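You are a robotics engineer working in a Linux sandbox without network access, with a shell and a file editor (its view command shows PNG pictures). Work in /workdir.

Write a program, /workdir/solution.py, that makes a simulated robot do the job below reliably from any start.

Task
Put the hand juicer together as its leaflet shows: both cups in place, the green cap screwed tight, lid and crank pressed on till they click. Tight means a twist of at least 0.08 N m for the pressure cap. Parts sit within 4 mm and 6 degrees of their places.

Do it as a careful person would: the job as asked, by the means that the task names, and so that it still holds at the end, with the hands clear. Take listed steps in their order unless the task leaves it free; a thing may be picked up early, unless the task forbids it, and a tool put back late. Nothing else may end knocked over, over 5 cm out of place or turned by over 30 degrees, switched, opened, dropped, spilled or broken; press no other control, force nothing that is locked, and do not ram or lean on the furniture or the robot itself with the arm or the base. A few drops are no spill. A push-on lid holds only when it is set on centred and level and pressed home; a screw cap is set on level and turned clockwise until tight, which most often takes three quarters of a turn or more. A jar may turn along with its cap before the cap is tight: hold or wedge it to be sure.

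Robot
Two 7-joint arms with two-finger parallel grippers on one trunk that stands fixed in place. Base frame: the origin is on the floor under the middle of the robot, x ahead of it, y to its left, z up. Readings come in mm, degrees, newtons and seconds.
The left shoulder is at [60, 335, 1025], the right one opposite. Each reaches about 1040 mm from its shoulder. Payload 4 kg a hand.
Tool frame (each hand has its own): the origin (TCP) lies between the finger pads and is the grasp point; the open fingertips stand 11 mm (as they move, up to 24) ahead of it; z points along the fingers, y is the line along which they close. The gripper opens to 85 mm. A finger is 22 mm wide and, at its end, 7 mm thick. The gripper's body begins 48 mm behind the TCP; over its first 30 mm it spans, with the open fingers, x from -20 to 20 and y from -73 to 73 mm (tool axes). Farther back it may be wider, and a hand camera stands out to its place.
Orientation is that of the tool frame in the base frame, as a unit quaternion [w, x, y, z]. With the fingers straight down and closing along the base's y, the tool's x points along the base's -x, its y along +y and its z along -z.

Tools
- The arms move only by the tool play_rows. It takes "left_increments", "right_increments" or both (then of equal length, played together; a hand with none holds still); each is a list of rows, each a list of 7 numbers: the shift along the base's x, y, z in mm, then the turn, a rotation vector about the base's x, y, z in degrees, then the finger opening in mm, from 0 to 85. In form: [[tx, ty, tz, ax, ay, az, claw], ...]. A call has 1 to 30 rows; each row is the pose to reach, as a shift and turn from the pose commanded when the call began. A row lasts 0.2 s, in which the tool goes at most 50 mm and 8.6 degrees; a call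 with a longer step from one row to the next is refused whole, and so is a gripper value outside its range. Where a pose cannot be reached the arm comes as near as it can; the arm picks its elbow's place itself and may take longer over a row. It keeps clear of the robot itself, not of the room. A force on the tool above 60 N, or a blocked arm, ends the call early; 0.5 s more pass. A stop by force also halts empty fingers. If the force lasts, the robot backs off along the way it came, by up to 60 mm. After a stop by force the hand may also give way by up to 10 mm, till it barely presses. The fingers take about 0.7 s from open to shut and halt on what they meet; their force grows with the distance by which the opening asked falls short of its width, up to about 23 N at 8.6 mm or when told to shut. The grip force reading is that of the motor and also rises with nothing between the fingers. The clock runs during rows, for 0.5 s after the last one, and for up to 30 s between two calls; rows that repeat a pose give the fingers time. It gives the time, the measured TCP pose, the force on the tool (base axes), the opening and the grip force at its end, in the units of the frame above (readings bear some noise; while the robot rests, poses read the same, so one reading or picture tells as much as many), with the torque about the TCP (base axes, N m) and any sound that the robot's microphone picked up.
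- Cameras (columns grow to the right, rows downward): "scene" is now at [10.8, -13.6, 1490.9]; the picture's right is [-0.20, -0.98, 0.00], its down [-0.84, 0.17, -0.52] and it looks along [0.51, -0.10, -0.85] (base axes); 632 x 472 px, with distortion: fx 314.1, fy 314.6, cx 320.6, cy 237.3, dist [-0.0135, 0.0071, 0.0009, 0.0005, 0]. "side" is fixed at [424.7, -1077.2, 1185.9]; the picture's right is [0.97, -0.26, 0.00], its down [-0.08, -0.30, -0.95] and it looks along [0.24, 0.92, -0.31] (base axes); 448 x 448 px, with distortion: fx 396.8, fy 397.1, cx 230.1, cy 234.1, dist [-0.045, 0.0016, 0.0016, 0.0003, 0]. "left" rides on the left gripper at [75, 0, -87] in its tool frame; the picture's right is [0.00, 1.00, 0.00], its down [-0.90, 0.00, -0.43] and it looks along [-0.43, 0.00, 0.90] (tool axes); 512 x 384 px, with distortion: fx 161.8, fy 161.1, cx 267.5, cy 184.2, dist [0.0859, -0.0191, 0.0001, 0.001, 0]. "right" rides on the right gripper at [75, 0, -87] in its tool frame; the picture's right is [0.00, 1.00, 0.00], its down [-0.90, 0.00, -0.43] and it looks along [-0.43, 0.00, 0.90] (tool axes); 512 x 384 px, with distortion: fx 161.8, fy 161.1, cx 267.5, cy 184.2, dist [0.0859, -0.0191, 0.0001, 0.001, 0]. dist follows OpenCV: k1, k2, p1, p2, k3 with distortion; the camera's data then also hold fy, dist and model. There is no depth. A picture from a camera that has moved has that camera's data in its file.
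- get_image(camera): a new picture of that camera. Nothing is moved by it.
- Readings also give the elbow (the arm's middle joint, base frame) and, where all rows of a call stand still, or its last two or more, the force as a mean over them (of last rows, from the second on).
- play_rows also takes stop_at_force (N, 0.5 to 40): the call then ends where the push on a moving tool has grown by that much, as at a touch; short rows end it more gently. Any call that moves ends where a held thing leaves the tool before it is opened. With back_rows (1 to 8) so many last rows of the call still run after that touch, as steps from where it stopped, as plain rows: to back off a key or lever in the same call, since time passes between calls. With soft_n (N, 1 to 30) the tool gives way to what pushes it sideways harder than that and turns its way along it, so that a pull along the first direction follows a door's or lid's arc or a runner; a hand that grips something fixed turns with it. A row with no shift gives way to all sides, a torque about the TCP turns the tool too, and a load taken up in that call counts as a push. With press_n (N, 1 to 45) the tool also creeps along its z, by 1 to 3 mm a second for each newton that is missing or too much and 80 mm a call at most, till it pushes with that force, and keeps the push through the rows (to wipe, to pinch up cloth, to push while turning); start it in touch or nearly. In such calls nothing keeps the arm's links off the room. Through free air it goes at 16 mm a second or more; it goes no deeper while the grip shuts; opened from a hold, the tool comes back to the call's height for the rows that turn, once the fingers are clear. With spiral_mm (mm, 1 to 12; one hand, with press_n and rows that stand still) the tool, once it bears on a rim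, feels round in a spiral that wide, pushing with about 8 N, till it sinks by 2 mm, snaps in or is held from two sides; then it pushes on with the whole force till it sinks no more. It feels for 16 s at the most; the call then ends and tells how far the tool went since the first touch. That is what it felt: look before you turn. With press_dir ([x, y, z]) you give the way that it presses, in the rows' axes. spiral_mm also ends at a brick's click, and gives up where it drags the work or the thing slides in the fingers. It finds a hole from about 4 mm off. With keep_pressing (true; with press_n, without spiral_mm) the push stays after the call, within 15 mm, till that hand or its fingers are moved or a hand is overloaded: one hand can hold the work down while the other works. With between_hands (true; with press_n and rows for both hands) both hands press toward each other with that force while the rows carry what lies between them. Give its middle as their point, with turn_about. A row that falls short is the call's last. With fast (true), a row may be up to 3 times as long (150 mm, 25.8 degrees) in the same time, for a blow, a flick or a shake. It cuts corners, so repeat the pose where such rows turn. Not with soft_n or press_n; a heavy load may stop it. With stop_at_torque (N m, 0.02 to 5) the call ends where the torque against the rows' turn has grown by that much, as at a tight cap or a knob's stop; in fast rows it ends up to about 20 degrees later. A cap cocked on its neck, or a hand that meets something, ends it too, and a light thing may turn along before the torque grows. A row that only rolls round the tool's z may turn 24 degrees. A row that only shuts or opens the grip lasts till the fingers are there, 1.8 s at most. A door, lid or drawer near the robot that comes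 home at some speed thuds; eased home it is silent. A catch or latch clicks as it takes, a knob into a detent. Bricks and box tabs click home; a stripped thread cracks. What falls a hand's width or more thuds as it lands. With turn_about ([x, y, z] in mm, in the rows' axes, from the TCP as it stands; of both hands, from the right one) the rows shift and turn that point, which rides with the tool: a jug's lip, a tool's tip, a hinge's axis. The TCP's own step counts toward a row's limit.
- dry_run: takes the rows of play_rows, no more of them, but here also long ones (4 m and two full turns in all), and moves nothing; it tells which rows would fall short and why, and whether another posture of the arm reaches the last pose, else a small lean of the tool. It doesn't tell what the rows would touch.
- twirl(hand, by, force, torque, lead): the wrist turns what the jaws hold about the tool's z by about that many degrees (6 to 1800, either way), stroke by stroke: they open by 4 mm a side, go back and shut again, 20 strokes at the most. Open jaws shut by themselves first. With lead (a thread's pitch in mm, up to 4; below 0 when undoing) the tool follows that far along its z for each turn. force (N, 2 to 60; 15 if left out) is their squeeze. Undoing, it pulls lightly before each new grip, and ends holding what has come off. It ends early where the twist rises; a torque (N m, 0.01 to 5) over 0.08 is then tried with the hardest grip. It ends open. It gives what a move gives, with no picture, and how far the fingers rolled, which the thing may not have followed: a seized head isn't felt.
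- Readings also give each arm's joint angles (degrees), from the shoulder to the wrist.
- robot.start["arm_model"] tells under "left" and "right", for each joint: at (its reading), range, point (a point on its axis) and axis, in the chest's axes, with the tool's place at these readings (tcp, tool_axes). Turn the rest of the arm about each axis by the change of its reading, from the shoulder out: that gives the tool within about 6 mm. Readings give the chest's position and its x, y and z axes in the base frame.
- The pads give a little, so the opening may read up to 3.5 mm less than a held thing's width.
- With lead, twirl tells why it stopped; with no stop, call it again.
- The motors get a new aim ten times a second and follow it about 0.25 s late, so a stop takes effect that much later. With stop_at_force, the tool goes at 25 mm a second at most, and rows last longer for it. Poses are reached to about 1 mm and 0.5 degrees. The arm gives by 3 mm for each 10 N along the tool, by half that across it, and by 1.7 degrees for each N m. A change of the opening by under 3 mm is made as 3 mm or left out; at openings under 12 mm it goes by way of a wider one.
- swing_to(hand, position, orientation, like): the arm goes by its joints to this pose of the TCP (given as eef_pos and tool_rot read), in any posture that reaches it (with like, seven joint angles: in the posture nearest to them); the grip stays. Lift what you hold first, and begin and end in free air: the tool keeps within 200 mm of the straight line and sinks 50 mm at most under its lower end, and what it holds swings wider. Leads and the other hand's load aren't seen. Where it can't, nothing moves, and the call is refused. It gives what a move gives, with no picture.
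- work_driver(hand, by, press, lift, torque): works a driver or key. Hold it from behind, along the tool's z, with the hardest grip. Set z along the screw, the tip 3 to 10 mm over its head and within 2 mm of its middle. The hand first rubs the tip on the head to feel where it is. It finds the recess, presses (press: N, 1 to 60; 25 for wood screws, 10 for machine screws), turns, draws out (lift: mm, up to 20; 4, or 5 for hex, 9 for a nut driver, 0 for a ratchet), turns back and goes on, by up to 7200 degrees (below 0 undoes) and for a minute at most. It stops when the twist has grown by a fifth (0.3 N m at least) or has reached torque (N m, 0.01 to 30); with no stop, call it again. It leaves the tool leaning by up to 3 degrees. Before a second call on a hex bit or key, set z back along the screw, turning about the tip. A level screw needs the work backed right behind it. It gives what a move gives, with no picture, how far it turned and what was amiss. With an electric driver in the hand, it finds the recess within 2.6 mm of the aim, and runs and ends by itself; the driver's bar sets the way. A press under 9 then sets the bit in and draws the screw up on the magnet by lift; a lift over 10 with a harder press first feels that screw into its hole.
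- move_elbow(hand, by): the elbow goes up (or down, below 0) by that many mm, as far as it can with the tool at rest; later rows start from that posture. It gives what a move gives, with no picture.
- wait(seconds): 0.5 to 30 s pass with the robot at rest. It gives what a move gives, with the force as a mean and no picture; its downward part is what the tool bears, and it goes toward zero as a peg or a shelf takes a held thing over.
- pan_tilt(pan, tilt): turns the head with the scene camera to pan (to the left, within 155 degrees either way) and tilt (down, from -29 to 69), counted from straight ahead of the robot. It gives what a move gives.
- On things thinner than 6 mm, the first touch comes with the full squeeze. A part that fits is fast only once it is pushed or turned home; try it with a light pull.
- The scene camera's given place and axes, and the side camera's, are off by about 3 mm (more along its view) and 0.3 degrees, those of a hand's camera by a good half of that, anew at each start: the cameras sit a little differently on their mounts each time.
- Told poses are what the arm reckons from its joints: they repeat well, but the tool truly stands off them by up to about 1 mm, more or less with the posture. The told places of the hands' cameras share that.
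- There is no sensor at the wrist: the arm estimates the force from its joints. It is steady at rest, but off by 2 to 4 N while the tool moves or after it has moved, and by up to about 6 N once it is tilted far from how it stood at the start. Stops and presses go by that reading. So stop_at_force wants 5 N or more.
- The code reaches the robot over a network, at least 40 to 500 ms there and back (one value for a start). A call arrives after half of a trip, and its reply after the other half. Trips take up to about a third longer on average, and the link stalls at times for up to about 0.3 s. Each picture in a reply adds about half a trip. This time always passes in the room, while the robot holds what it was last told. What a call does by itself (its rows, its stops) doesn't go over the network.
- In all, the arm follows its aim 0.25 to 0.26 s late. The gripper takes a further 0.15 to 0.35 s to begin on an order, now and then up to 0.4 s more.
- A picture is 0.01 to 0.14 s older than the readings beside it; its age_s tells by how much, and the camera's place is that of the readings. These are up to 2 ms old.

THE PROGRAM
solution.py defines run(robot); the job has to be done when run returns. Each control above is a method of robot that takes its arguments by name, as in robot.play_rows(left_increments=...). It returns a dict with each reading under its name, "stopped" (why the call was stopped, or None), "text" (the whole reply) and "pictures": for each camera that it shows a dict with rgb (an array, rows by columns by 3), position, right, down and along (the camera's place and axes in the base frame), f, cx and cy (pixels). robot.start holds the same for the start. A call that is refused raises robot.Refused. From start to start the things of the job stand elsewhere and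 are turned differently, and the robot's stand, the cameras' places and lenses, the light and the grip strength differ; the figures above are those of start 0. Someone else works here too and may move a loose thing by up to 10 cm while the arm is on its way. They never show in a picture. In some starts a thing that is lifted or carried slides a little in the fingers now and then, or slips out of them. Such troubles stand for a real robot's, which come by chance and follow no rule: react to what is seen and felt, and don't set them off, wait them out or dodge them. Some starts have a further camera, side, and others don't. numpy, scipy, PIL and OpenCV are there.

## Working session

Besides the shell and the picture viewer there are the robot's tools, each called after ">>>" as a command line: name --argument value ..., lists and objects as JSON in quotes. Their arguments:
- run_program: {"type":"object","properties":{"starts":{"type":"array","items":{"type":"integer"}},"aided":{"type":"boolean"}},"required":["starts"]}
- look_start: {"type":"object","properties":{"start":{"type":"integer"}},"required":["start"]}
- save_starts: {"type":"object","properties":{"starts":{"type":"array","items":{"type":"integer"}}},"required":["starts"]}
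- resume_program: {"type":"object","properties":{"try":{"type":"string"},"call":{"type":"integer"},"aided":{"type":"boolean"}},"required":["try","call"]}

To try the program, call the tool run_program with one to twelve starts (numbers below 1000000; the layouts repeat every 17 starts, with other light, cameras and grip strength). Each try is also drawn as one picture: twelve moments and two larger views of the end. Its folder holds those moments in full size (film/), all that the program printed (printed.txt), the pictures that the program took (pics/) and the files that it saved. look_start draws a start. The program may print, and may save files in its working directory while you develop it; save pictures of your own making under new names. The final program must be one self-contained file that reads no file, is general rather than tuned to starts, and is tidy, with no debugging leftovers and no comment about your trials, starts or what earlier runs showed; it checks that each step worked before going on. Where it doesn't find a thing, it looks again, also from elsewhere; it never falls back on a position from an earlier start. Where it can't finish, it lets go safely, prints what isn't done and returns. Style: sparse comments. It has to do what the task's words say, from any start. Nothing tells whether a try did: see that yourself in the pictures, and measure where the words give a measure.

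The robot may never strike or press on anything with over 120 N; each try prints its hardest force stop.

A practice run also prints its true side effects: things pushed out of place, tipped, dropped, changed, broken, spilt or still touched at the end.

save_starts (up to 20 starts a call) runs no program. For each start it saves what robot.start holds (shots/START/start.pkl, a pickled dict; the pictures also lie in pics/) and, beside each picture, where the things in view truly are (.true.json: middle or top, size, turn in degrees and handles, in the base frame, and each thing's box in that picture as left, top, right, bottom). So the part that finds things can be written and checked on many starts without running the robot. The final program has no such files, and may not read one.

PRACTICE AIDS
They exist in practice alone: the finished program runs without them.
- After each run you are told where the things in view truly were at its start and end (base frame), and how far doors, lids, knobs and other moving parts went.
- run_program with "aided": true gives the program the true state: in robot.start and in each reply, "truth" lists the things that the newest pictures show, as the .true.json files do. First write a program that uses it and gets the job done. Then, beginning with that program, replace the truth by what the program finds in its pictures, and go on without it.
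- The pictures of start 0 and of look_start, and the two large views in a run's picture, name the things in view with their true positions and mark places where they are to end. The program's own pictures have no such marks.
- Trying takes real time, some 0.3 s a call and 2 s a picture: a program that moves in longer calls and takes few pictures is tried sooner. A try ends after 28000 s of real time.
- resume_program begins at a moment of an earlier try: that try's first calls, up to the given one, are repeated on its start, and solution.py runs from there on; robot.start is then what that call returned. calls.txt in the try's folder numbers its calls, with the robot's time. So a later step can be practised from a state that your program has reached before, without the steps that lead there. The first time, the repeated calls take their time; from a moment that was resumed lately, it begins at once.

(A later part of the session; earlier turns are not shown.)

```bash
cd /workdir/dev; cat f_plan.py
```

```text
# ---------------------------------------------------------------- planning

# Where a part is gripped: the axis and height, the width there, how far the fingertips reach past, a wall's radius,
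# and the angles that the fingers may make with the part's axis.
LEANS = (0, 8, 12, 16, 20, 24, 35, 45, 55, 62, 70, 90, 110, 125, 135, 145, 160, 180)
Hold = namedtuple("Hold", "at height width depth radius leans", defaults=[0.0, LEANS])
AXIS = (0, 0)
HOLDS = {
    "pulp cup": [Hold(AXIS, 48, 56.5, 12), Hold(AXIS, 34, 55, 8)],
    "juice cup": [Hold(AXIS, 48, 56.5, 12), Hold(AXIS, 34, 55, 8)],
    "bowl": [Hold(AXIS, 62, 10, 12), Hold(AXIS, 64, 4, 9, 55.5)],
    "cap": [Hold(AXIS, 11, 29, 4), Hold(AXIS, 14, 29, 2.5)],
    "seal": [Hold(AXIS, 6.5, 39, 4.5)],
    "strainer": [Hold(AXIS, 67, 4.5, 4, 43.5), Hold(AXIS, -6, 47.7, 9, leans=LEANS[9:]), Hold(AXIS, 80.5, 4.5, 8, 43.5, (62, 66, 68))],
    "auger": [Hold(AXIS, 122, 13.8, 12), Hold(AXIS, 85, 13.8, 4)],
    "lid": [Hold((0, CHUTE_Y), 45, 32.5, 9)],
    "pusher": [Hold(AXIS, 34, 33.6, 4)],
    "crank": [Hold(AXIS, 13, 26, 8), Hold((0, KNOB_Y), 33, 22.5, 7)],
}
Grasp = namedtuple("Grasp", "hold lean kind point tool")
Plan = namedtuple("Plan", "cost arm grasp opening goal")


@functools.lru_cache(None)
def grasps(name):
    found = []
    for (i, hold), azimuth in itertools.product(enumerate(HOLDS[name]), range(0, 360, 15)):
        point = shift(*hold.at, hold.height) @ rz(azimuth) @ shift(y=hold.radius)
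        leans = [s * a for a in hold.leans for s in (1, -1)[:1 + (0 < a < 180)]]
        for lean, flip in itertools.product(leans, (0, 180) if hold.radius else (0,)):
            tool = point @ DOWN @ rz(flip) @ ry(lean) @ shift(z=hold.depth - tip_of(hold.width))
            found.append(Grasp(hold, lean, (i, lean, flip), point[:3, 3], tool))
    return found


def backed(T, distance):
    return T @ shift(z=-distance)


def shortfall(gap, least, ample):
    return np.inf if gap < least else 3 * (max(ample - gap, 0) / (ample - least)) ** 2


def slant(tools):
    tilt = angle(tools[..., :3, 2], -UP)
    return np.where(tilt < 73, (np.maximum(tilt - 45, 0) / 13) ** 2, np.inf)


def touching(point, R, opening):
    """The tool's pose, turned by R, in which the lowest part of its fingertips is at the point."""
    tips = apply(R, [(x, s * (opening / 2 + y), tip_of(opening)) for x in (-10, 10) for y in (0, 7) for s in (-1, 1)])
    return frame(point - tips[tips[:, 2] < tips[:, 2].min() + 0.3].mean(0)) @ R


class Planner:
    """Chooses grasps, places, viewpoints and routes among the things of the world, less the one being handled."""

    def __init__(self, rig, world, name=None):
        self.rig, self.world, self.name = rig, world, name
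        self.cloud = np.vstack([apply(T, shape.cloud) for shape, T in world.others(name, "board")])

    def floor_gap(self, points):
        return (points[:, 2] - self.world.ground(points, 4)).min()

    def hand_over_floor(self, T, opening):
        pieces = hand_pieces(opening)
        return min(self.floor_gap(apply(T, np.vstack(pieces[:2]))), self.floor_gap(apply(T, np.vstack(pieces[2:]))) - 4)

    def load_gap(self, P, cloud):
        shape = SHAPES[self.name]
        near = apply(inv(P), cloud[norm(cloud - apply(P, shape.middle)) < shape.radius + 25])
        return shape.distance(near).min(initial=30)

    def room(self, arm, T, opening, load=None):
        """The least gap round a hand at T, and round the part that it holds at the pose load in its own frame."""
        cloud = np.vstack([self.cloud, apply(arm.other.pose, hand_cloud())])
        gaps = [hand_gaps(T, opening, cloud).min(), self.hand_over_floor(T, opening), (arm.distance(T) - 152) / 2]
        if load is not None:
            gaps += [self.load_gap(T @ load, cloud), self.floor_gap(apply(T @ load, SHAPES[self.name].hull))]
        return min(gaps)

    def foot(self, arm, T, opening, load):
        """Where the way up from T turns vertical: at T, or farther back along the fingers if that is clearer."""
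        def clearance(back):
            poses = [backed(T, d) for d in range(25, back + 1, 25)]
            poses += [arm.raised(backed(T, back), backed(T, back)[2, 3] + z) for z in (25, 50, 80, 120)]
            return min([10] + [self.room(arm, P, opening, load) for P in poses]) - back / 50

        return backed(T, max((0, 50, 100), key=clearance))

    def route(self, arm, B, opening, load=None):
        """Poses that lead up, across and down to B, as low as is safe. The fingers take the opening after the way up."""
        A, end = self.foot(arm, arm.pose, arm.read("opening"), load), self.foot(arm, B, opening, load)
        best = 0.0, None
        for rise in range(0, 400, 25):
            top = min(A[2, 3], end[2, 3]) + rise
            a, b = arm.raised(A, top), arm.raised(end, top)
            across, gap = arm.sweep(a, b), self.room(arm, a, max(opening, arm.read("opening")), load)
            if rise and arm.posture(np.array(across))[1].max() > 113 and best[0] > 5:
                break
            for T in across[::2] + across[1::2]:
                gap = min(gap, self.room(arm, T, opening, load))
                if gap <= best[0]:
                    break
            else:
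                up, down = ([E] + [arm.raised(E, z) for z in np.arange(E[2, 3] + 30, top, 30)] for E in (A, end))
                best = gap + 1, (up + [a], across, down[::-1] + [B])
                if gap > 18:
                    break
        if best[0] < 5:
            raise Trouble("there is no clear way for the %s hand" % arm.side)
        return best[1]

    def viewpoints(self, arms, target, size, distance, slopes, earlier=(), avoid=None):
        """Arms and tool poses for a good look at the target from a new side, the best first."""
        upward = np.clip(30 - np.degrees(np.arctan(size / distance)), 0, 14)
        sights = np.array([frame(target) @ rz(a) @ ry(180 - s) @ shift(z=-distance) for a in range(0, 360, 30) for s in slopes])
        aims = np.array([rz(roll) @ inv(frame(LENS) @ ry(-upward) @ rx(side)) for roll in range(0, 360, 30) for side in (-25, 0, 25)])
        ways, poses = sights[:, :3, 2], sights[:, None] @ aims
        probes = target + 0.5 * min(size, 30) * vec((1, 0, 1), (-1, 0, 1), (0, 1, 1), (0, -1, 1))
        others = [(shape, T) for shape, T in self.world.others("board") if norm(apply(T, shape.middle) - target) > 1]
        sight = 2.5 * np.maximum(ways[:, 0], 0) + [4 * covered(probes, S[:3, 3], others).mean() for S in sights]
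        for eye in earlier:
            sight += np.maximum(60 - angle(ways, target - eye), 0) / 8
        costs = np.array([sight[:, None] + arm.strain(poses) + angle(poses[..., :3, 2], -UP) / 30
                          + norm(poses[..., :3, 3] - arm.pose[:3, 3]) / 400
                          + np.abs(arm.posture(poses)[2] - arm.posture(arm.pose)[2]) / 150 for arm in arms])
        for index in np.argsort(costs, None)[:min(400, np.isfinite(costs).sum())]:
            k, i, j = np.unravel_index(index, costs.shape)
            arm, T = arms[k], poses[i, j]
            line = target - ways[i] * np.arange(25, distance, 8)[:, None]
            if (arm.sign * (T - arm.other.pose)[1, 3] > -30 and hand_gaps(arm.other.pose, arm.other.read("opening"), line).min() > 8
                    and self.room(arm, T, 85) > 20 and (avoid is None or hand_gaps(T, 85, avoid).min() > 20)):
                yield arm, T

    def at_part(self, P, grasp):
        """The tool's pose for this grasp of the part at P, lifted as need be to keep the fingers off the floor."""
        T = P @ grasp.tool
        return shift(z=max(0, 1.5 - self.hand_over_floor(T, grasp.hold.width))) @ T

    def pick_cost(self, arm, P, grasp):
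        """What it costs to take the part at P this way, and the opening to come with."""
        T, width = self.at_part(P, grasp), grasp.hold.width
        touch, own = apply(inv(T) @ P, grasp.point), apply(P, SHAPES[self.name].cloud)
        closed = hand_gaps(T, width, own, 5)
        if tip_of(width) - touch[2] < 2 or abs(touch[0]) > 7 or closed[:2].min() < -2.5 or closed[2:].min() < 0.3:
            return np.inf, None
        way_in = [T, backed(T, 22), backed(T, 45)] + [arm.raised(backed(T, 45), T[2, 3] + z) for z in (75, 120)]
        best = np.inf, None
        for spare, price in ((22, 0), (12, 1)):
            opening = min(width + spare, 85)
            cost = price + shortfall(min(hand_gaps(Q, opening, own, 5).min() for Q in way_in[:3]), 2, 4.5)
            cost += shortfall(self.hand_over_floor(T, opening), 0.8, 1.2) + 0.3 * arm.strain(way_in[2])
            for Q in way_in:
                if cost < best[0]:
                    cost += shortfall(hand_gaps(Q, opening, self.cloud, 12).min(), 2.5, 10) / 2
            if cost < best[0]:
                best = cost, opening
            if best[0] < 1:
                break
        return best[0] + norm(T[:3, 3] - (P @ grasp.tool)[:3, 3]) / 4, best[1]

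    def taking(self, P, leans=None):
        """The arms and grasps for the part at P, each with its awkwardness, the least first."""
        usable = [g for g in grasps(self.name) if not leans or abs(g.lean) in leans and g.kind[0] == 0]
        tools = P @ np.array([g.tool for g in usable])
        options = [(cost, arm, g) for arm in self.rig.arms for cost, g in zip(arm.strain(tools) + slant(tools), usable) if cost < np.inf]
        return sorted(options, key=lambda o: o[0]) or [(np.inf, None, None)]

    def taking_cost(self, P, leans=None):
        best = np.inf
        for cost, arm, grasp in self.taking(P, leans):
            if cost >= best or best < 1:
                break
            best = min(best, cost + self.pick_cost(arm, P, grasp)[0])
        return best

    def put_cost(self, arm, P, grasp, entry):
        T, width = self.at_part(P, grasp), grasp.hold.width
        cost = shortfall(-norm(T[:3, 3] - (P @ grasp.tool)[:3, 3]), -2.5, 0) + slant(T)
        cost += arm.strain(shift(z=entry) @ T) + 0.3 * arm.strain(backed(T, 45))
        for Q, spare in ((T, 10), (T, 0), (backed(T, 22), 10), (backed(T, 45), 10), (shift(z=entry / 2) @ T, 0), (shift(z=entry) @ T, 0)):
            if cost < np.inf:
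                cost += shortfall(hand_gaps(Q, width + spare, self.cloud, 12).min(), 1.2, 8) / 3
        return cost

    def plan(self, goals, prices, entry, price_of, failed=(), sequel=lambda i: 0):
        """The cheapest way to bring the part to one of the goal poses, by a grasp for which price_of is finite.

        sequel gives the further price of a goal, which takes long to reckon.
        """
        P, goals, options = self.world.poses[self.name], np.array(goals), []
        usable = [g for g in grasps(self.name) if price_of(g) < np.inf]
        tools = P @ np.array([g.tool for g in usable])
        for arm in self.rig.arms:
            costs = arm.strain(tools) + slant(tools)
            for T in (T for tried, T in failed if tried is arm):
                costs += 2.0 * ((norm(tools[:, :3, 3] - T[:3, 3]) < 25) & (angle(tools[:, :3, 0], T[:3, 0]) < 40))
            options += [(c + price_of(g), arm, g) for c, g in zip(costs, usable) if c < np.inf]
        best, put = Plan(25.0, None, None, None, None), {}
        for cost, arm, grasp in sorted(options, key=lambda o: o[0]):
            strains = arm.strain(goals @ grasp.tool) + prices
            if cost + (strains + slant(goals @ grasp.tool)).min() >= best.cost:
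                continue
            more, opening = self.pick_cost(arm, P, grasp)
            for i in np.argsort(strains)[:60]:
                total = cost + more + strains[i]
                if total >= best.cost:
                    break
                key = arm, grasp.kind, (goals[i] @ grasp.tool).round(1).tobytes()
                if key not in put:
                    put[key] = self.put_cost(arm, goals[i], grasp, entry)
                total += put[key]
                if total < best.cost and total + sequel(i) < best.cost:
                    best = Plan(total + sequel(i), arm, grasp, opening, goals[i])
        return best if best.arm else None

    def free_places(self, R):
        """Poses on open parts of the board for the part turned by R and then to any heading, with their prices."""
        shape, stand = SHAPES[self.name], self.world.poses["stand"][:3, 3]
        size = norm((apply(R, shape.hull - shape.middle))[:, :2]).max()
        grid = np.mgrid[-390:391:20, -140:141:20, 12:13].reshape(3, -1).T
        grid = apply(self.world.poses["board"], grid[(np.abs(grid[:, :2]) + size < (405, 160)).all(1)])
        gaps = cKDTree(self.cloud[:, :2]).query(grid[:, :2])[0] - size
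        prices = (np.maximum(70 - gaps, 0) / 25 + np.abs(grid[:, 0] - 470) / 200 + np.abs(grid[:, 1] - stand[1]) / 300
                  + norm(grid - self.world.middle(self.name)) / 400)
        chosen = []
        for i in np.argsort(prices):
            if gaps[i] > 10 and len(chosen) < 10 and all(norm(grid[i] - grid[j]) > 50 for j in chosen):
                chosen.append(i)
        goals = [self.world.rested(self.name, frame(grid[i]) @ rz(a) @ R @ frame(-shape.middle)) for i in chosen for a in range(0, 360, 30)]
        return goals, np.repeat(prices[chosen], 12)

    def relay(self, tilt, price, failed):
        """A plan that sets the part on the board with this tilt, where it is easy to take for the next step."""
        @functools.lru_cache(None)
        def sequel(k):
            return self.taking_cost(places[k], leans) - least[k]

        (places, prices), leans = self.free_places(ry(tilt)), (35, 45) if tilt else (0, 8, 12)
        least = [self.taking(P, leans)[0][0] for P in places]
        rolls = (0, -15, 15, -30, 30) if tilt and not SHAPES[self.name].keyed else (0,)
        goals, prices = [P @ rz(a) for P in places for a in rolls], np.repeat(prices + least + price, len(rolls))
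        return goals and self.plan(goals, prices, 30, lambda g: 0.5 * g.kind[0], failed, lambda i: sequel(i // len(rolls)))

    def regrasp(self, failed):
        """A plan that stands the part upright on the board, or else lays it so that this can be done next."""
        plans = []
        for tilt, price in [(0, 0)] + [(t, 6) for t in LOOKS[self.name].tilts if 60 < abs(t) < 120]:
            if not any(plan.cost < price for plan in plans):
                plans += filter(None, [self.relay(tilt, price, failed)])
        return min(plans, key=lambda plan: plan.cost, default=None)

    def place_for(self, load, tilt):
        """A free place at which the held part can be set down with this tilt, if there is one."""
        goals, prices = self.free_places(ry(tilt))
        grasp, arm = load.plan.grasp, load.arm
        costs = [price + arm.strain(P @ grasp.tool) + self.put_cost(arm, P, grasp, 30) for P, price in zip(goals, prices)]
        return goals[np.argmin(costs)] if min(costs, default=np.inf) < np.inf else None

    def handiest(self, choices, opening, rise):
        """Of several (price, poses) for an empty hand that comes from rise above, the arm and poses that suit best."""
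        ranked = [(price + arm.strain(np.array(poses + [shift(z=rise) @ poses[0]])).max(), arm, poses)
                  for price, poses in choices for arm in self.rig.arms]
        best = np.inf, None, None
        for cost, arm, poses in sorted(ranked, key=lambda r: r[0]):
            if cost < best[0]:
                way = poses + [shift(z=z) @ poses[0] for z in np.arange(15, rise, 15)]
                cost += shortfall(min(hand_gaps(T, opening, self.cloud, 12).min() for T in way), 1, 6)
                best = min(best, (cost, arm, poses), key=lambda r: r[0])
        if not best[1]:
            raise Trouble("neither hand can get there")
        return best[1:]
```

```bash
cd /workdir/dev; sed -n 1,290p g_job.py
```

```text
# ---------------------------------------------------------------- the job

# For each part, in the leaflet's order: what guides it, its pose on that, from how high it is led in,
# how far above its seat it is let go, and how far off it may end.
Seat = namedtuple("Seat", "base pose entry short slack")
SEATS = {
    "pulp cup": Seat("stand", shift(-CUP_X, 0, DECK), 6, -1, 2.2),
    "juice cup": Seat("stand", shift(CUP_X, 0, DECK), 6, -1, 2.2),
    "bowl": Seat("stand", shift(z=DRUM), 20, -1, 2.2),
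    "cap": Seat("bowl", shift(STUD_X, 0, 29), 8, 0, 3.5),
    "seal": Seat("bowl", shift(z=5), 75, 33, 4.5),
    "strainer": Seat("bowl", shift(z=14), 66, -1, 3.5),
    "auger": Seat("bowl", shift(z=18), 62, -1, 3.5),
    "lid": Seat("auger", shift(z=51), 91, -1, 3.5),
    "pusher": Seat("lid", shift(0, CHUTE_Y, 26.3), 28, -1, 3.5),
    "crank": Seat("auger", shift(z=125), 17, -0.5, 3.5),
}
# For the parts that click: the height of the face to press, the opening to press with, the headings of the fingers.
PRESSES = {"lid": (26.3, 30, (75, 90, 105, 255, 270, 285)), "crank": (21, 0, range(0, 360, 30))}
CAP_TURNED = shift(STUD_X, 0, 27)
TIGHT = 0.2
MISSES = [(0, 0)] * 2 + [apply(rz(a), (r, 0, 0))[:2] for r, first in ((1.3, 0), (2.4, 45)) for a in first + vec(90, 270, 0, 180)]


class Load:
    """A part in a hand; pose is its pose in the tool's frame."""

    def __init__(self, name, plan, pose):
        self.name, self.plan, self.arm, self.pose = name, plan, plan.arm, pose
        self.width = plan.arm.read("opening")

    @property
    def held(self):
        return self.arm.read("opening") > max(0.5 * self.width, self.width - 12)


class Job:
    def __init__(self, robot):
        self.rig, self.world = Rig(robot), World()
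        self.mounts = {camera: np.eye(4) for camera in HANDS + ("scene",)}
        self.done, self.failed, self.load, self.lost_at, self.strokes = [], [], None, None, 0

    def planner(self, name=None):
        return Planner(self.rig, self.world, name)

    # Moving

    def glide(self, poses):
        """Moves both hands at once, high above everything."""
        if self.rig.play({arm: paced(arm.pose, arm.sweep(arm.pose, T)) + [T] for arm, T in poses.items()}):
            raise Trouble("the arms were stopped: " + self.rig.now["stopped"])

    def route(self, arm, T, opening):
        if self.load and self.load.arm is arm:
            return self.planner(self.load.name).route(arm, T, arm.read("opening"), self.load.pose)
        return self.planner().route(arm, T, opening)

    def travel(self, arm, T, opening=85.0):
        if not -15 < arm.swivel < 45:
            self.rig.call("move_elbow", hand=arm.side, by=200)
        up, across, down = self.route(arm, T, opening)
        if T is not arm.home and not self.rig.reaches(arm, up + across + down):
            note("out of reach", arm.side, joints=arm.read("joint angles"), to=T[:3, 3], z=T[:3, 2])
            self.park(arm)
            up, across, down = self.route(arm, T, opening)
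            if not self.rig.reaches(arm, up + across + down):
                raise Trouble("the %s arm cannot get there" % arm.side)
        if arm.grip != opening and not (self.load and self.load.arm is arm):
            self.check(arm, self.rig.go(arm, up))
            arm.grip, up = opening, []
        self.check(arm, self.rig.play({arm: paced(arm.pose, up + across) + paced(across[-1], down, 28) + [T]}))
        if np.any(vec(*apart(arm.pose, T)) > (8, 4)):
            raise Trouble("the %s arm did not get there" % arm.side)

    def check(self, arm, stopped=None):
        if self.load and self.load.arm is arm:
            self.world.poses[self.load.name] = arm.pose @ self.load.pose
            if not self.load.held:
                raise Trouble("it slipped out of the fingers")
        if stopped:
            raise Trouble("the %s arm was stopped: %s" % (arm.side, stopped))

    def park(self, arm):
        if apart(arm.pose, arm.home)[0] > 20:
            try:
                self.travel(arm, arm.home)
            except Trouble:
                self.travel(arm.other, arm.other.home)
                self.travel(arm, arm.home)
        self.rig.untwist(arm)

    def ease(self, arm, T, step=5.0, enough=2.0):
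        """Moves straight to T till it is held up by something; returns the way left."""
        left = np.inf
        while True:
            stopped = self.rig.go(arm, [T], step, 2.0, stop_at_force=7)
            self.check(arm)
            before, left = left, apart(arm.pose, T)[0]
            if not stopped or left < enough or left > before - 1.5:
                return left

    # Looking

    def picture(self, arm=None):
        camera = arm.side if arm else "scene"
        picture = self.rig.call("get_image", camera=camera)["pictures"][camera]
        strangers = [(a.pose, a.read("opening")) for a in self.rig.arms if a is not arm]
        view = View(picture, self.mounts[camera], arm and arm.pose, arm and arm.read("opening"), strangers)
        return view.balance(self.world.poses["board"]) if "board" in self.world.poses else view

    def overview(self):
        """Pictures of the whole board from the head and from both hands."""
        def eyes_at(x, y, side):
            T = pointing((0, 0, 0), 180, -12)
            return {arm: frame(vec(x, y + arm.sign * side, height) - apply(T, LENS)) @ T for arm in self.rig.arms}

        height = 1035 + 65 * ("strainer" in self.done)
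        self.glide(eyes_at(480, 0, 470))
        for pan, tilt in ((0, 50), (-12, 58), (12, 58), (0, 42)):
            self.rig.call("pan_tilt", pan=pan, tilt=tilt)
            views = [self.picture()]
            if "stand" in self.world.poses or self.world.find_stand(views[0]):
                break
        else:
            raise Trouble("the stand is not to be seen")
        x, y = self.world.poses["stand"][:2, 3]
        for dx, side in ((-170, 370), (-170, 130), (-20, 130), (-20, 370), (130, 370), (130, 130)):
            self.glide(eyes_at(x + dx, y, side))
            views += [self.picture(arm) for arm in self.rig.arms]
        self.glide({arm: arm.home for arm in self.rig.arms})
        for arm in self.rig.arms:
            self.park(arm)
        return views

    def survey(self):
        world, views = self.world, self.overview()
        world.find_surroundings(views)
        for name in LOOKS:
            score, T = world.search(name, views)
            if score > LIKELY:
                world.poses[name] = T
            note("surveyed", name, score=score)

    def peer(self, arms, *sight):
        """Takes one of the arms to a viewpoint; returns which, if any."""
        for arm, T in itertools.islice(self.planner().viewpoints(arms, *sight), 0, 12, 3):
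            try:
                self.travel(arm, T)
                return arm
            except Trouble as trouble:
                note("no view", "", why=str(trouble))
                continue
        return None

    def views_of(self, target, size, count=2, slopes=(20, 40), seen=()):
        """Pictures of a place from different sides."""
        arms, views = self.rig.arms, []
        self.park(min(arms, key=lambda arm: arm.sign * target[1]))
        for _ in range(count):
            arm = self.peer(arms, target, size, 150 + size, slopes, [v.eye for v in [*seen, *views]])
            if arm:
                self.park(arm.other)
                views.append(self.picture(arm))
                arms = [arm]
        if not views:
            raise Trouble("no hand can look there")
        return views

    def look_widely(self, name, everywhere):
        world = self.world
        place = world.middle(name) if name in world.poses else self.lost_at
        if everywhere or place is None:
            for arm in self.rig.arms:
                self.park(arm)
            views = self.overview()
        else:
            views = self.views_of(place, 110, 4, (15, 35))
        spots = [] if place is None else place + np.mgrid[-80:81:40, -80:81:40, 0:1].reshape(3, -1).T
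        score, T = world.search(name, views, sorted(spots, key=lambda p: norm(p - place)))
        note("wide", name, score=score, at=None if T is None else T[:3, 3])
        if score > LIKELY / 2:
            world.poses[name] = T

    def locate(self, name):
        """Finds the part exactly, looking ever more widely; returns the close pictures of it."""
        world, views = self.world, []
        for stage in range(4):
            if stage or name not in world.poses:
                self.look_widely(name, stage > 1)
            for _ in range(2 * (name in world.poses)):
                aim = world.middle(name)
                views = self.views_of(aim, SHAPES[name].radius, seen=views)
                score, T = world.find_again(name, views)
                if score > LIKELY:
                    world.poses[name] = T
                note("located", name, score=score, by=norm(world.middle(name) - aim))
                if score > (LIKELY if stage else SURE) and norm(world.middle(name) - aim) < 30:
                    world.follow([n for n in LOOKS if n in world.poses and n != name and n not in self.done
                                  and norm(world.middle(n) - aim) < 250], views)
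                    return views
                if score < LIKELY:
                    break
        raise Trouble("it is not to be found")

    def in_hand(self, views):
        """Measures how the part sits in the fingers, where it may have slid or swung."""
        load, tool = self.load, self.load.arm.pose
        shape, others, pivot = SHAPES[load.name], self.world.others(load.name), load.plan.grasp.point
        freedom = 2, 1, 2, 1.5, 3, 1.5 + 1.5 * shape.keyed

        def fitted(P):
            return fit(shape, P, views, freedom, others, (4, 3, 2, 1.5, 1.2), tool[:3, :3], pivot)

        slides = 0 * UP, -6 * UP, 5 * tool[:3, 0], -5 * tool[:3, 0]
        tries = [(norm(slide) + abs(swing), fitted(nudged(tool @ load.pose, np.r_[slide, tool[:3, 1] * swing], pivot)))
                 for slide in slides for swing in (0, -10, 10)]
        P = fitted(max(tries, key=lambda t: support(shape, t[1], views, others)[0] - 0.003 * t[0])[1])
        moved = np.r_[apply(inv(tool) @ P, pivot) - apply(load.pose, pivot), turn_of((inv(tool) @ P @ inv(load.pose))[:3, :3])]
        self.world.poses[load.name], load.pose = P, inv(tool) @ P
        note("in hand", load.name, support=support(shape, P, views, others), moved=moved)

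    def seat_of(self, name, like=None):
        """The part's pose when it is in place; a round part keeps the heading that it has in the pose like."""
        seat = self.world.poses[SEATS[name].base] @ SEATS[name].pose
        return seat if like is None or SHAPES[name].keyed else seat @ rz(heading((inv(seat) @ like)[:3, 0]))

    def anchored(self, name, views):
        base, _, entry, _, _ = SEATS[name]
        return self.world.anchored(base, self.seat_of(name)[:3, 3] + UP * entry, views)

    def seated(self, name, views):
        world, shape = self.world, SHAPES[name]
        if norm(world.poses[name][:3, 3] - self.seat_of(name)[:3, 3]) > 15:
            return False
        views = self.anchored(name, views)
        seat, others = self.seat_of(name), world.others(name)
        T = fit(shape, seat, views, (3, 3, 2, 2, 2, 3 * shape.keyed), others)
        off, share = inv(seat) @ T, support(shape, T, views, others)[0]
        good = (share > 0.15 and norm(off[:2, 3]) < SEATS[name].slack and abs(off[2, 3]) < 3.5
                and tilt_of(off) < 4.5 + 4.5 * (name == "crank") and abs(heading(off[:3, 0])) < 4)
        world.poses[name] = seat @ shift(*off[:2, 3]) @ rz(heading(off[:3, 0])) if good else T
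        note("seated" if good else "NOT SEATED", name, share=share, off=off[:3, 3], tilt=tilt_of(off), yaw=heading(off[:3, 0]))
        return good

    # Handling

    def choose(self, name):
        """A plan that takes the part to its seat, or else one step nearer to a pose from which that can be done."""
        def price_of(grasp):
            return abs(grasp.lean) / 10 if grasp.kind[0] == 0 and abs(grasp.lean) <= 24 else np.inf

        planner, (_, _, entry, short, _) = self.planner(name), SEATS[name]
        heights, turns = (short, short + 9, short + 18) if short > 0 else (0,), (0,) if SHAPES[name].keyed else range(0, 360, 15)
        goals = [self.seat_of(name) @ shift(z=z) @ rz(a) for z in heights for a in turns]
        prices = np.repeat(np.arange(len(heights)), len(turns))
        direct = planner.plan(goals, prices, entry - short + 14, price_of, self.failed)
        other = planner.regrasp(self.failed) if not direct or direct.cost > 9 else None
        if other and (not direct or other.cost + 6 < direct.cost):
            return other, False
        if not direct:
            raise Trouble("there is no way to take it")
        return direct, True

    def pick(self, name, plan, views):
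        arm, grasp, world, shape = plan.arm, plan.grasp, self.world, SHAPES[name]
        self.park(arm.other)
        self.failed.append((arm, world.poses[name] @ grasp.tool))
        self.travel(arm, backed(self.planner(name).at_part(world.poses[name], grasp), 45), plan.opening)
        view = self.picture(arm)
        P = fit(shape, world.poses[name], views + [view], (1.5, 1.5, 0.3, 0.3, 0.3, 1.5 * shape.keyed), world.others(name), (2, 1.5, 1.2))
        score = world.score(name, P, [view])
        note("pregrasp", name, score=score)
        if score < SURE:
            better, elsewhere = world.find_again(name, [view])
            note("pregrasp again", name, score=better, by=apart(elsewhere, P)[0])
            if score < LIKELY / 2 or better > 1.3 * score and norm(apply(elsewhere, shape.middle) - apply(P, shape.middle)) > 5:
                world.poses[name] = elsewhere if better > LIKELY else P
                raise Trouble("it is no longer where it was")
        world.poses[name], T = P, self.planner(name).at_part(P, grasp)
        self.check(arm, self.rig.go(arm, [backed(T, 40)]))
        if self.ease(arm, T) > 2:
            self.rig.go(arm, [backed(T, 45)], 12)
            raise Trouble("the hand met something on its way")
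        width = self.rig.set_grip(arm, 0)
        note("gripped", name, width=width, expected=grasp.hold.width)
        if not -6 < width - grasp.hold.width < 6 or width < 2:
            self.rig.set_grip(arm, plan.opening)
            self.rig.go(arm, [backed(T, 45)], 12)
```

```bash
cd /workdir/dev; sed -n 290,530p g_job.py; cat z_dev.py rl.py tplan.py tfind.py tr.py
```

```text
            self.rig.go(arm, [backed(T, 45)], 12)
            raise Trouble("the fingers missed it")
        self.failed.pop()
        self.load = Load(name, plan, inv(T) @ P)
        self.check(arm, self.rig.go(arm, [arm.raised(T, T[2, 3] + 25)], 8))
        self.in_hand([self.picture(arm)])

    def let_go(self):
        arm, self.load = self.load.arm, None
        self.rig.set_grip(arm, arm.read("opening") + 11)
        self.check(arm, self.rig.go(arm, [backed(arm.pose, 45)], 12))

    def set_down(self, goal):
        load, arm = self.load, self.load.arm
        self.travel(arm, shift(z=25) @ goal @ inv(load.pose))
        self.in_hand([self.picture(arm)])
        T = goal @ inv(load.pose)
        T = shift(z=max(-0.5, 1 - self.planner(load.name).hand_over_floor(T, load.width))) @ T
        self.check(arm, self.rig.go(arm, [shift(z=12) @ T], 10))
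        left = self.ease(arm, T, 2, 4)
        note("set down", load.name, left=left)
        self.let_go()

    def lower(self, T):
        """Leads the held part down its guide to the tool pose T; returns the way left."""
        arm, (_, _, entry, short, _) = self.load.arm, SEATS[self.load.name]
        if short > 0:
            short = (self.load.plan.goal - self.seat_of(self.load.name))[2, 3]
        self.check(arm, self.rig.go(arm, [shift(z=entry + 4) @ T], 5))
        left = self.ease(arm, shift(z=max(entry - 12, short)) @ T, 1.2, 3)
        if entry - 12 > short and left < 3:
            return self.ease(arm, shift(z=short) @ T, 3, 3)
        return arm.pose[2, 3] - T[2, 3] - short

    def insert(self):
        """Seats the held part while the other hand watches; returns pictures of the result."""
        load, arm, name = self.load, self.load.arm, self.load.name
        entry = SEATS[name].entry

        def aim():
            return self.seat_of(name, load.plan.goal) @ inv(load.pose)

        self.travel(arm, shift(z=entry + 14) @ aim())
        below = np.vstack([apply(shift(z=-d) @ arm.pose, hand_cloud()) for d in (entry / 2, entry + 14)])
        eyes = [arm, self.peer([arm.other], self.world.poses[name][:3, 3], 45, 230, (55, 70), [apply(arm.pose, LENS)], below)]
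        eyes = [eye for eye in eyes if eye]
        for miss in MISSES:
            self.in_hand(self.anchored(name, [self.picture(eye) for eye in eyes]))
            note("base", SEATS[name].base, eyes=len(eyes))
            T = shift(*miss) @ aim()
            left = self.lower(T)
            note("lowered", name, left=left, force=arm.read("ft_force"))
            if left < 4.5:
                self.let_go()
                self.world.poses[name] = self.seat_of(name)
                views = [self.picture(eye) for eye in eyes]
                self.park(arm.other)
                return views
            peek(self, eyes[-1])
            self.check(arm, self.rig.go(arm, [shift(z=entry + 14) @ T], 8))
        raise Trouble("it does not go in")

    def recover(self):
        """After a trouble: sets down what is still held, or notes where it fell."""
        load, world = self.load, self.world
        if load and load.held:
            planner = self.planner(load.name)
            for tilt in sorted(LOOKS[load.name].tilts, key=lambda t: abs(abs(t) - tilt_of(world.poses[load.name])))[:2]:
                goal = planner.place_for(load, tilt)
                if goal is not None:
                    self.park(load.arm.other)
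                    return self.set_down(goal)
            raise Trouble("there is no place to set it down")
        if load:
            self.load, self.lost_at = None, world.rested(load.name, world.poses.pop(load.name))[:3, 3] + 20 * UP
            world.fallen.add(load.name)

    # Fastening

    def hand_at_cap(self, bowl, headings):
        """Brings open fingers round the cap of a bowl at this pose, to close along these headings of the bowl."""
        cap = bowl @ CAP_TURNED
        grasp = grasps("cap")[0].tool
        choices = [(0, [cap @ rz(a - 90 + flip) @ grasp for a in headings]) for flip in (0, 180)]
        arm, poses = self.planner("cap").handiest(choices, 44, 45)
        self.park(arm.other)
        self.travel(arm, backed(poses[0], 45), 44)
        if self.ease(arm, poses[0]) > 2:
            raise Trouble("the hand met something on its way to the cap")
        return arm, poses[0]

    def screw(self):
        """Turns the cap clockwise, stroke by stroke, till it twice resists with well over the twist asked."""
        arm, first = self.hand_at_cap(self.world.poses["bowl"], (-45, -90, -135))
        twists = [0, 0]
        while min(twists[-2:]) < TIGHT:
            if self.strokes > 24:
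                raise Trouble("it does not get tight")
            self.check(arm, self.rig.go(arm, [first]))
            if not 24 < self.rig.set_grip(arm, 0) < 35:
                self.rig.set_grip(arm, 44)
                raise Trouble("the fingers missed it")
            stopped = self.rig.roll(arm, 90, stop_at_torque=0.25)
            if stopped:
                self.rig.roll(arm, 8)
            held = arm.read("moment")[2]
            self.rig.set_grip(arm, 44)
            twists.append(held - arm.read("moment")[2])
            self.strokes += 1
            note("stroke", "cap", n=len(twists) - 2, rolled=apart(arm.pose, first)[1], held=held, twist=twists[-1])
        self.check(arm, self.rig.go(arm, [backed(arm.pose, 45)], 12))

    def centre_bowl(self):
        """The bowl can swing round the stand's pin; fingers that close on the cap where it belongs swing it back."""
        world, aim = self.world, 0.0
        for _ in range(4):
            views = self.views_of(world.middle("bowl"), 110, 2, (30, 45))
            views = world.anchored("stand", self.seat_of("bowl")[:3, 3], views)
            T = fit(SHAPES["bowl"], world.poses["bowl"], views, (3, 3, 0.3, 0, 0, 3), world.others("bowl", "cap"))
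            self.move_bowl(T)
            off = inv(self.seat_of("bowl")) @ T
            note("centred?", "bowl", off=off[:3, 3], yaw=heading(off[:3, 0]), share=support(SHAPES["bowl"], T, views, world.others("bowl"))[0])
            if norm(off[:2, 3]) < 1.8:
                return views
            arm, _ = self.hand_at_cap(self.seat_of("bowl") @ shift(y=PIN_Y) @ rz(aim) @ shift(y=-PIN_Y), (-57,))
            self.rig.set_grip(arm, 0)
            self.rig.set_grip(arm, 44)
            self.check(arm, self.rig.go(arm, [backed(arm.pose, 45)], 12))
        raise Trouble("the bowl does not stay centred")

    def move_bowl(self, T):
        world = self.world
        for name in list(SEATS)[:1:-1]:
            if name in self.done:
                world.poses[name] = T @ inv(world.poses["bowl"]) @ world.poses[name]

    def press(self, name):
        """Presses the part home with the fingertips, right on its axis, till it clicks."""
        top, opening, headings = PRESSES[name]
        P = self.world.poses[name]
        tools = [(abs(lean) / 8, touching(apply(P, (0, 0, top)), frame(R=P[:3, :3]) @ rz(a) @ DOWN @ ry(lean), opening))
                 for a in headings for lean in (0, -8, 8, -16, 16, -24, 24)]
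        rise = 70 if opening else 30
        arm, (T,) = self.planner().handiest([(price, [shift(z=6) @ T]) for price, T in tools], opening, rise)
        self.park(arm.other)
        self.travel(arm, shift(z=rise) @ T, opening)
        self.ease(arm, T)
        left = self.ease(arm, shift(z=-10) @ T, 1.5, 7)
        for force in (22, 30, 40):
            if not self.rig.clicks and left < 9:
                self.rig.play({arm: [arm.pose] * 6}, press_n=force, press_dir=[0, 0, -1])
                note("pressed", name, left=left, force=arm.read("ft_force"), at=arm.pose[:3, 3] - T[:3, 3] + 6 * UP, lean=angle(T[:3, 2], -UP))
        self.rig.go(arm, [shift(z=10) @ arm.pose, shift(z=rise) @ T], 10)
        if not self.rig.clicks:
            raise Trouble("it does not click")

    # The steps

    def put_in_place(self, name):
        """One try at it; returns whether the part is in place."""
        views = self.locate(name)
        if self.seated(name, views):
            return True
        plan, final = self.choose(name)
        note("plan", name, arm=plan.arm.side, kind=plan.grasp.kind, cost=plan.cost, final=final, opening=plan.opening, goal=plan.goal[:3, 3])
        self.pick(name, plan, views)
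        if not final:
            self.set_down(plan.goal)
        return final and self.seated(name, self.insert())

    def install(self, name):
        caught = self.strokes or name in PRESSES and self.rig.clicks
        if not caught and not self.put_in_place(name):
            return False
        if name == "cap":
            self.screw()
        if name in PRESSES and not self.rig.clicks:
            self.press(name)
        self.done.append(name)
        return True

    def set_aside(self, name):
        views = self.locate(name)
        plan = self.planner(name).regrasp(self.failed)
        if plan:
            note("plan", name, arm=plan.arm.side, kind=plan.grasp.kind, cost=plan.cost, final=False, opening=plan.opening, goal=plan.goal[:3, 3])
            self.pick(name, plan, views)
            self.set_down(plan.goal)
        return True

    def persist(self, step, name):
        self.rig.clicks = self.strokes = 0
        for _ in range(10):
            try:
                self.recover()
                if step(name):
                    return
            except Trouble as trouble:
                print("Trouble with the %s: %s." % (name, trouble))
        raise Trouble("the %s could not be put in place" % name)

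    def make_room(self):
        """Sets aside early any part that will be hard to get at once those before it are in place."""
        seats = {}
        for name, seat in SEATS.items():
            if name in self.world.poses:
                future = copy.copy(self.world)
                future.poses = {**self.world.poses, **seats}
                now, later = (Planner(self.rig, world, name).taking_cost(world.poses[name]) for world in (self.world, future))
                if later > max(8, now + 3):
                    self.persist(self.set_aside, name)
            seats[name] = {**self.world.poses, **seats}[seat.base] @ seat.pose

    def assemble(self):
        self.make_room()
        for name in SEATS:
            if name not in self.done:
                checkpoint(self, name)
                self.persist(self.install, name)
                if name in ("cap", "crank"):
                    self.centre_bowl()

    def finish(self):
        try:
            self.recover()
            for arm in sorted(self.rig.arms, key=lambda arm: -arm.pose[2, 3]):
                self.park(arm)
        except Trouble as trouble:
            print("Could not clear the hands: %s." % trouble)


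def run(robot):
    job = Job(robot)
    try:
        job.survey()
        job.assemble()
    except Trouble as trouble:
        print("Stopped: %s. Not done: %s." % (trouble, ", ".join(name for name in SEATS if name not in job.done)))
    job.finish()


# ---------------------------------------------------------------- DEV ONLY
import pickle, time as _time
TN={'bowl':'juicer bowl','lid':'juicer lid','seal':'seal ring','cap':'pressure cap','stand':'juicer stand','board':'juicer board','leaflet':'juicer leaflet'}
DEV=dict(calls=0,truth={},job=None,log=[],trace=[],said=[])
_print=print
def log(*a): _print(*a,file=open('notes.txt','a'))
def print(*a): log('%d'%DEV['calls'],*a); DEV['said'].append('[%d] '%DEV['calls']+' '.join(map(str,a)).replace('Trouble with the ','')[:75])
_call=Rig.call
def _dev_call(self,name,**o):
    r=_call(self,name,**o); DEV['calls']+=1
    tr=r.pop('truth',None); tr=tr['things'] if isinstance(tr,dict) else tr
    for t in tr or (): DEV['truth'][t['name']]=dict(t,call=DEV['calls'])
    if name=='get_image':
        c=o['camera']; j=DEV['job']
        DEV['log'].append(dict(call=DEV['calls'],camera=c,pic=r['pictures'][c],hands={a.side:(a.pose,a.read('opening')) for a in self.arms},truth=dict(DEV['truth']),poses=dict(j.world.poses),mounts=copy.deepcopy(j.mounts)))
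    if r['stopped'] and 'as much as was asked' not in r['stopped'] and 'torque grew' not in r['stopped']: log('   [%d] stopped: %s'%(DEV['calls'],str(r['stopped'])[:110]))
    for line in r['text'].split('\n'):
        if any(w in line.lower() for w in ('sound','heard','short','click')): log('   [%d] %s'%(DEV['calls'],line[:200]))
    if name in('swing_to','move_elbow'): log('   [%d] %s %s'%(DEV['calls'],name,o['hand']))
    if name!='get_image': DEV['trace'].append((DEV['calls'],r['time'],name,{k:v for k,v in o.items() if 'incr' not in k},r['stopped'],{a.side:(a.pose,a.read('opening'),a.read('ft_force'),a.read('joint angles')) for a in self.arms}))
    return r
Rig.call=_dev_call
_init=Job.__init__
def _dev_init(self,robot): _init(self,robot); DEV['job']=self
Job.__init__=_dev_init
def _fmt(v):
    if isinstance(v,(float,np.floating)): return '%.2f'%v
    if isinstance(v,(np.ndarray,list,tuple)): return '['+' '.join('%.1f'%x if isinstance(x,(float,np.floating)) and abs(x)>=1 else _fmt(x) for x in v)+']'
    return str(v)
def _err(name):
    t=DEV['truth'].get(TN.get(name,name)); P=DEV['job'].world.poses.get(name)
    if t is None or P is None: return ''
    h=SHAPES[name].hull; e=apply(P,(h.min(0)+h.max(0))/2)-t['centre']
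    return 'err[%.1f %.1f %.1f] tilt %.0f:%s'%(*e,tilt_of(P),t.get('tilt'))+(' yaw %.1f'%wrap(heading(P[:3,0])-t['yaw']) if SHAPES[name].keyed and tilt_of(P)<20 else '')+(' (old)' if t['call']<DEV['calls']-1 else '')
def note(what,name,**k):
    log('%d %.0fs %s %s: %s %s'%(DEV['calls'],DEV['job'].rig.now['time'],what,name,' '.join('%s=%s'%(a,_fmt(b)) for a,b in k.items()),_err(name)))
def peek(job,arm):
    if arm: job.picture(arm)
def checkpoint(job,tag,**k):
    pickle.dump(dict(calls=DEV['calls'],poses=job.world.poses,mounts=job.mounts,done=job.done,table=job.world.table,fallen=job.world.fallen,grips=[a.grip for a in job.rig.arms],shoulders=[a.shoulder for a in job.rig.arms],**k),open('ck_%s.pkl'%tag.replace(' ','_'),'wb'))
def restore(robot,path):
    c=pickle.load(open(path,'rb'))
    if 'arm_model' not in robot.start: robot.start['arm_model']=pickle.load(open('/workdir/shots/0/start.pkl','rb'))['arm_model']
    job=Job(robot); job.world.poses=c['poses']; job.mounts=c['mounts']; job.done=c['done']; job.world.table=c['table']; job.world.fallen=c.get('fallen',set()); DEV['calls']=c['calls']
    for a,g,s in zip(job.rig.arms,c['grips'],c['shoulders']): a.grip,a.shoulder=g,s
    return job,c
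_run=run
def run(robot):
    try: (globals().get('experiment') or _run)(robot)
    except Exception:
        import traceback; log(traceback.format_exc()); _print(traceback.format_exc()[-500:])
    finally:
        for l in DEV['log']: l['pic']=dict(l['pic'],rgb=cv2.imencode('.png',l['pic']['rgb'])[1])
        pickle.dump(DEV['log'],open('log.pkl','wb')); pickle.dump(DEV['trace'],open('trace.pkl','wb'))
        _print('done %d; '%len(DEV['job'].done)+' '.join(DEV['said'][:6]))
def from_truth(job,name):
    t=DEV['truth'][TN.get(name,name)]; h=SHAPES[name].hull; m=(h.min(0)+h.max(0))/2; R=rz(t['yaw'])
    job.world.poses[name]=frame(vec(*t['centre'][:2],t['foot_top_z'][0])-apply(R,m*vec(1,1,0)))@R
def tshow(*names):
    log('   ',DEV['calls'],' | '.join('%s %s y%d t%d z%s'%(n,_fmt(t['centre'][:2]),t['yaw'],t['tilt'],t['foot_top_z'][0]) for n in names for t in [DEV['truth'][TN.get(n,n)]]))
"""helpers to reload a run's log"""
import os; os.environ['OMP_NUM_THREADS']=os.environ['OPENBLAS_NUM_THREADS']='1'
from load import *
G=build(['a_geom','b_hand','b_parts','c_vision','d_arm','e_find','f_plan','g_job']); globals().update({k:v for k,v in G.items() if k!='__name__'})
cv2.setNumThreads(1)
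from view import sheet,label,virt,proj
TN={'bowl':'juicer bowl','lid':'juicer lid','seal':'seal ring','cap':'pressure cap','stand':'juicer stand','board':'juicer board','leaflet':'juicer leaflet'}
def rlog(run):
    L=pickle.load(open(glob.glob(f'/workdir/runs/{run}*/log.pkl')[0],'rb'))
    for l in L: l['pic']['rgb']=cv2.imdecode(l['pic']['rgb'],1)
    return L
def mkview(l,mounts=None,board=None):
    c=l['camera']; h=l['hands'].get(c,(None,None))
    v=View(l['pic'],(mounts or l['mounts'])[c],h[0],h[1],[x for k,x in l['hands'].items() if k!=c])
    board=l['poses'].get('board') if board is None else board
    return v.balance(board) if board is not None else v
def boxmid(k): h=SHAPES[k].hull; return (h.min(0)+h.max(0))/2
def tru(l,k): return l['truth'].get(TN.get(k,k))
def crop(l,c,half,N=300,draw=(),up=(0,0,1),mounts=None,tag=''):
    """upright crop around c; draw=[(name,T)]"""
    P=dict(l['pic']); v=mkview(l,mounts); Q=v.pose
    P.update(position=Q[:3,3],right=Q[:3,0],down=Q[:3,1],along=Q[:3,2],cx=P['cx']-.5,cy=P['cy']-.5)
    a=unit(vec(*c)-Q[:3,3]); up=vec(*up)
    if abs(a@up)>.97: up=vec(1,0,0)
    W=virt(P,c,half,N,up); im=W['rgb'].copy()
    for (n,T),col in zip(draw,itertools.cycle([(0,255,255),(255,0,255),(255,255,0)])):
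        p=SHAPES[n].edges(apply(inv(T),v.eye))[0]
        for u in proj(W,apply(T,p)):
            if abs(u).max()<5000: cv2.circle(im,(int(u[0]*16),int(u[1]*16)),12,col,-1,cv2.LINE_AA,4)
    return label(im,'%d %s %s'%(l['call'],l['camera'][0],tag))
OUT='/workdir/pics/s.png'
def tpose(l,k):
    t=tru(l,k); R=rz(t['yaw']); return frame(vec(*t['centre'])-apply(R,boxmid(k)*vec(1,1,0))-UP*(t['centre'][2]-t['foot_top_z'][0]))@R
from rl import *
import types
class R:
    start=pickle.load(open('/workdir/shots/0/start.pkl','rb'))
def setpose(rig,arm,T):
    q=Rotation.from_matrix(T[:3,:3]).as_quat(); n=rig.now=dict(rig.now)
    n[arm.side+'_eef_pos']=T[:3,3]; n[arm.side+'_tool_rot']=[q[3],*q[:3]]; J=list(n[arm.side+'_joint angles']); J[6]=arm.sign*arm.posture(T)[2]; n[arm.side+'_joint angles']=J
S=dict(rows=0,out=[],job=None,width=0,turn=0)
def play(self,paths,**o):
    self.now=dict(self.now,stopped=None)
    for arm,path in paths.items():
        S['rows']+=len(path)+3
        for A,B in zip([arm.pose]+path,path):
            d,a=apart(A,B)
            if d>50 or a>8.6 and d>.01: S['out'].append('LONGROW %.0f %.1f'%(d,a))
        m=min(arm.distance(T) for T in path)
        if m<165: S['out'].append('near%.0f %s %s'%(m,arm.side,[f.name for f in __import__('traceback').extract_stack()[-5:-1]]))
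        setpose(self,arm,path[-1]); self.now[arm.side+'_opening']=arm.grip or S['width']
        self.now[arm.side+'_moment']=[0,0,.5*(arm.grip==0)]
    if 'press_n' in o: self.clicks+=1
Rig.play=play; Rig.reaches=lambda *a:True; Rig.untwist=lambda *a:None; Arm.swivel=20
Job.picture=lambda self,arm=None: types.SimpleNamespace(eye=apply(arm.pose,LENS))
World.find_again=lambda self,n,v:(.6,self.poses[n]); World.follow=lambda *a:None; World.anchored=lambda s,n,p,v:v; World.score=lambda *a:.6
G['fit']=lambda shape,T,*a,**k:T; G['support']=lambda *a,**k:(.6,200)
Job.in_hand=lambda self,v:None
def note(what,name,**k):
    if what=='plan':
        S['out'].append('%s:%s%s%s %.1f'%(name[:3],k['arm'][0],k['kind'][:2],'' if k['final'] else '>%s'%np.round(k['goal'][:2]),k['cost'])); S['width']=HOLDS[name][k['kind'][0]].width
    elif what=='pressed': S['out'].append('press%.0f'%k['lean'])
    elif what in('no view','NOT SEATED'): S['out'].append(what+k.get('why','')[8:20])
    elif what=='base' and k['eyes']<2: S['out'].append('NOWATCH')
G['note']=note; G['peek']=G['checkpoint']=lambda *a,**k:None; G['print']=lambda s:S['out'].append(s)
def mkjob(i):
    job=Job(R); P,M,T=pickle.load(open(f'world{i}.pkl','rb')); P['ring']=P['board']@shift(*RING); job.world.poses=P; job.world.table=T
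    for a in job.rig.arms: setpose(job.rig,a,a.home)
    return job
def one(i):
    S.update(rows=0,out=[]); job=mkjob(i); t=time.time()
    try: job.assemble()
    except Trouble as e: S['out'].append('STOP %s'%e)
    job.finish()
    return '%d: %s | %.0fs sim, %.0fs cpu'%(i,', '.join(S['out']),S['rows']*.2,time.time()-t)
if __name__=='__main__':
    from multiprocessing import Pool
    for r in Pool(2).imap(one,[int(a) for a in sys.argv[1:]] or range(17)): print(r[:900],flush=True)
from rl import *
def slog(i):
    return rlog(f'01[01]_start{51+i}') if i<17 else rlog({17:'014_start60',18:'012_start43',19:'012_start19'}[i])[:13]
def err(W,T,k):
    t=T.get(TN.get(k,k))
    if t is None or k not in W.poses: return '?!!'
    P=W.poses[k]
    e=apply(P,boxmid(k))-t['centre']; e=e[:2] if k in('stand','board') else e; r='%.1f'%norm(e); bad=norm(e)>3.5
    if t.get('tilt') or tilt_of(P)>.1: r+='/t%.0f:%d'%(tilt_of(P),t['tilt']); bad|=abs(tilt_of(P)-t['tilt'])>5
    if SHAPES[k].keyed and not t['tilt']: y=wrap(heading(P[:3,0])-t['yaw']); r+='/y%.1f'%y; bad|=abs(y)>4
    return r+('!!' if bad else '')
def setup(i):
    L=slog(i); M={c:np.eye(4) for c in('left','right','scene')}
    V=[mkview(l,M) for l in L]; W=World(); W.find_stand(V[0])
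    W.find_surroundings(V)
    return L,M,V,W
def one(i):
    t0=time.time(); L,M,V,W=setup(i); T=L[-1]['truth']
    out=f'{i}: stand {err(W,T,"stand")} board {err(W,T,"board")} {"" if "leaflet" in W.poses else "NOLEAF"}'
    for k in LOOKS:
        S=W.spots(k,V); c=T[TN.get(k,k)]['centre'] if k!='ring' else (0,0,0)
        rank=[j for j,s in enumerate(S) if norm(s[:2]-c[:2])<SHAPES[k].radius*.8+10][:1]
        s,P=W.search(k,V)
        if P is not None: W.poses[k]=P
        e=err(W,T,k) if k!='ring' else str(np.round(apply(inv(W.poses['board']),P[:3,3]))) if P is not None else ''
        if '!!' in e or not rank or rank[0]>2 or s<.4 or k=='ring': out+=f'| {k[:5]} {s*100:.0f} r{rank[0] if rank else "-"} {e} '
    pickle.dump((W.poses,M,W.table),open(f'/workdir/dev/world{i}.pkl','wb'))
    return out+f'{time.time()-t0:.0f}s'
if __name__=='__main__':
    from multiprocessing import Pool
    for r in Pool(2).imap(one,[int(a) for a in sys.argv[1:]] or range(20)): print(r,flush=True)
from rl import *
np.set_printoptions(precision=0,suppress=True,linewidth=200)
import sys
def show(run,a,b,sides=HANDS):
    for c,t,n,o,st,h in pickle.load(open(f'/workdir/runs/{run}/trace.pkl','rb')):
        if a<=c<=b: print(c,'%.0f'%t,n,o if n!='swing_to' else '',str(st)[:40],*['%s %s z%s o%.0f F%s J%s'%(s[0],h[s][0][:3,3],h[s][0][:3,2]*100,h[s][1],np.array(h[s][2]),np.array(h[s][3])) for s in sides])
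if __name__=='__main__': show(sys.argv[1],int(sys.argv[2]),int(sys.argv[3]),sys.argv[4:] or HANDS)
```

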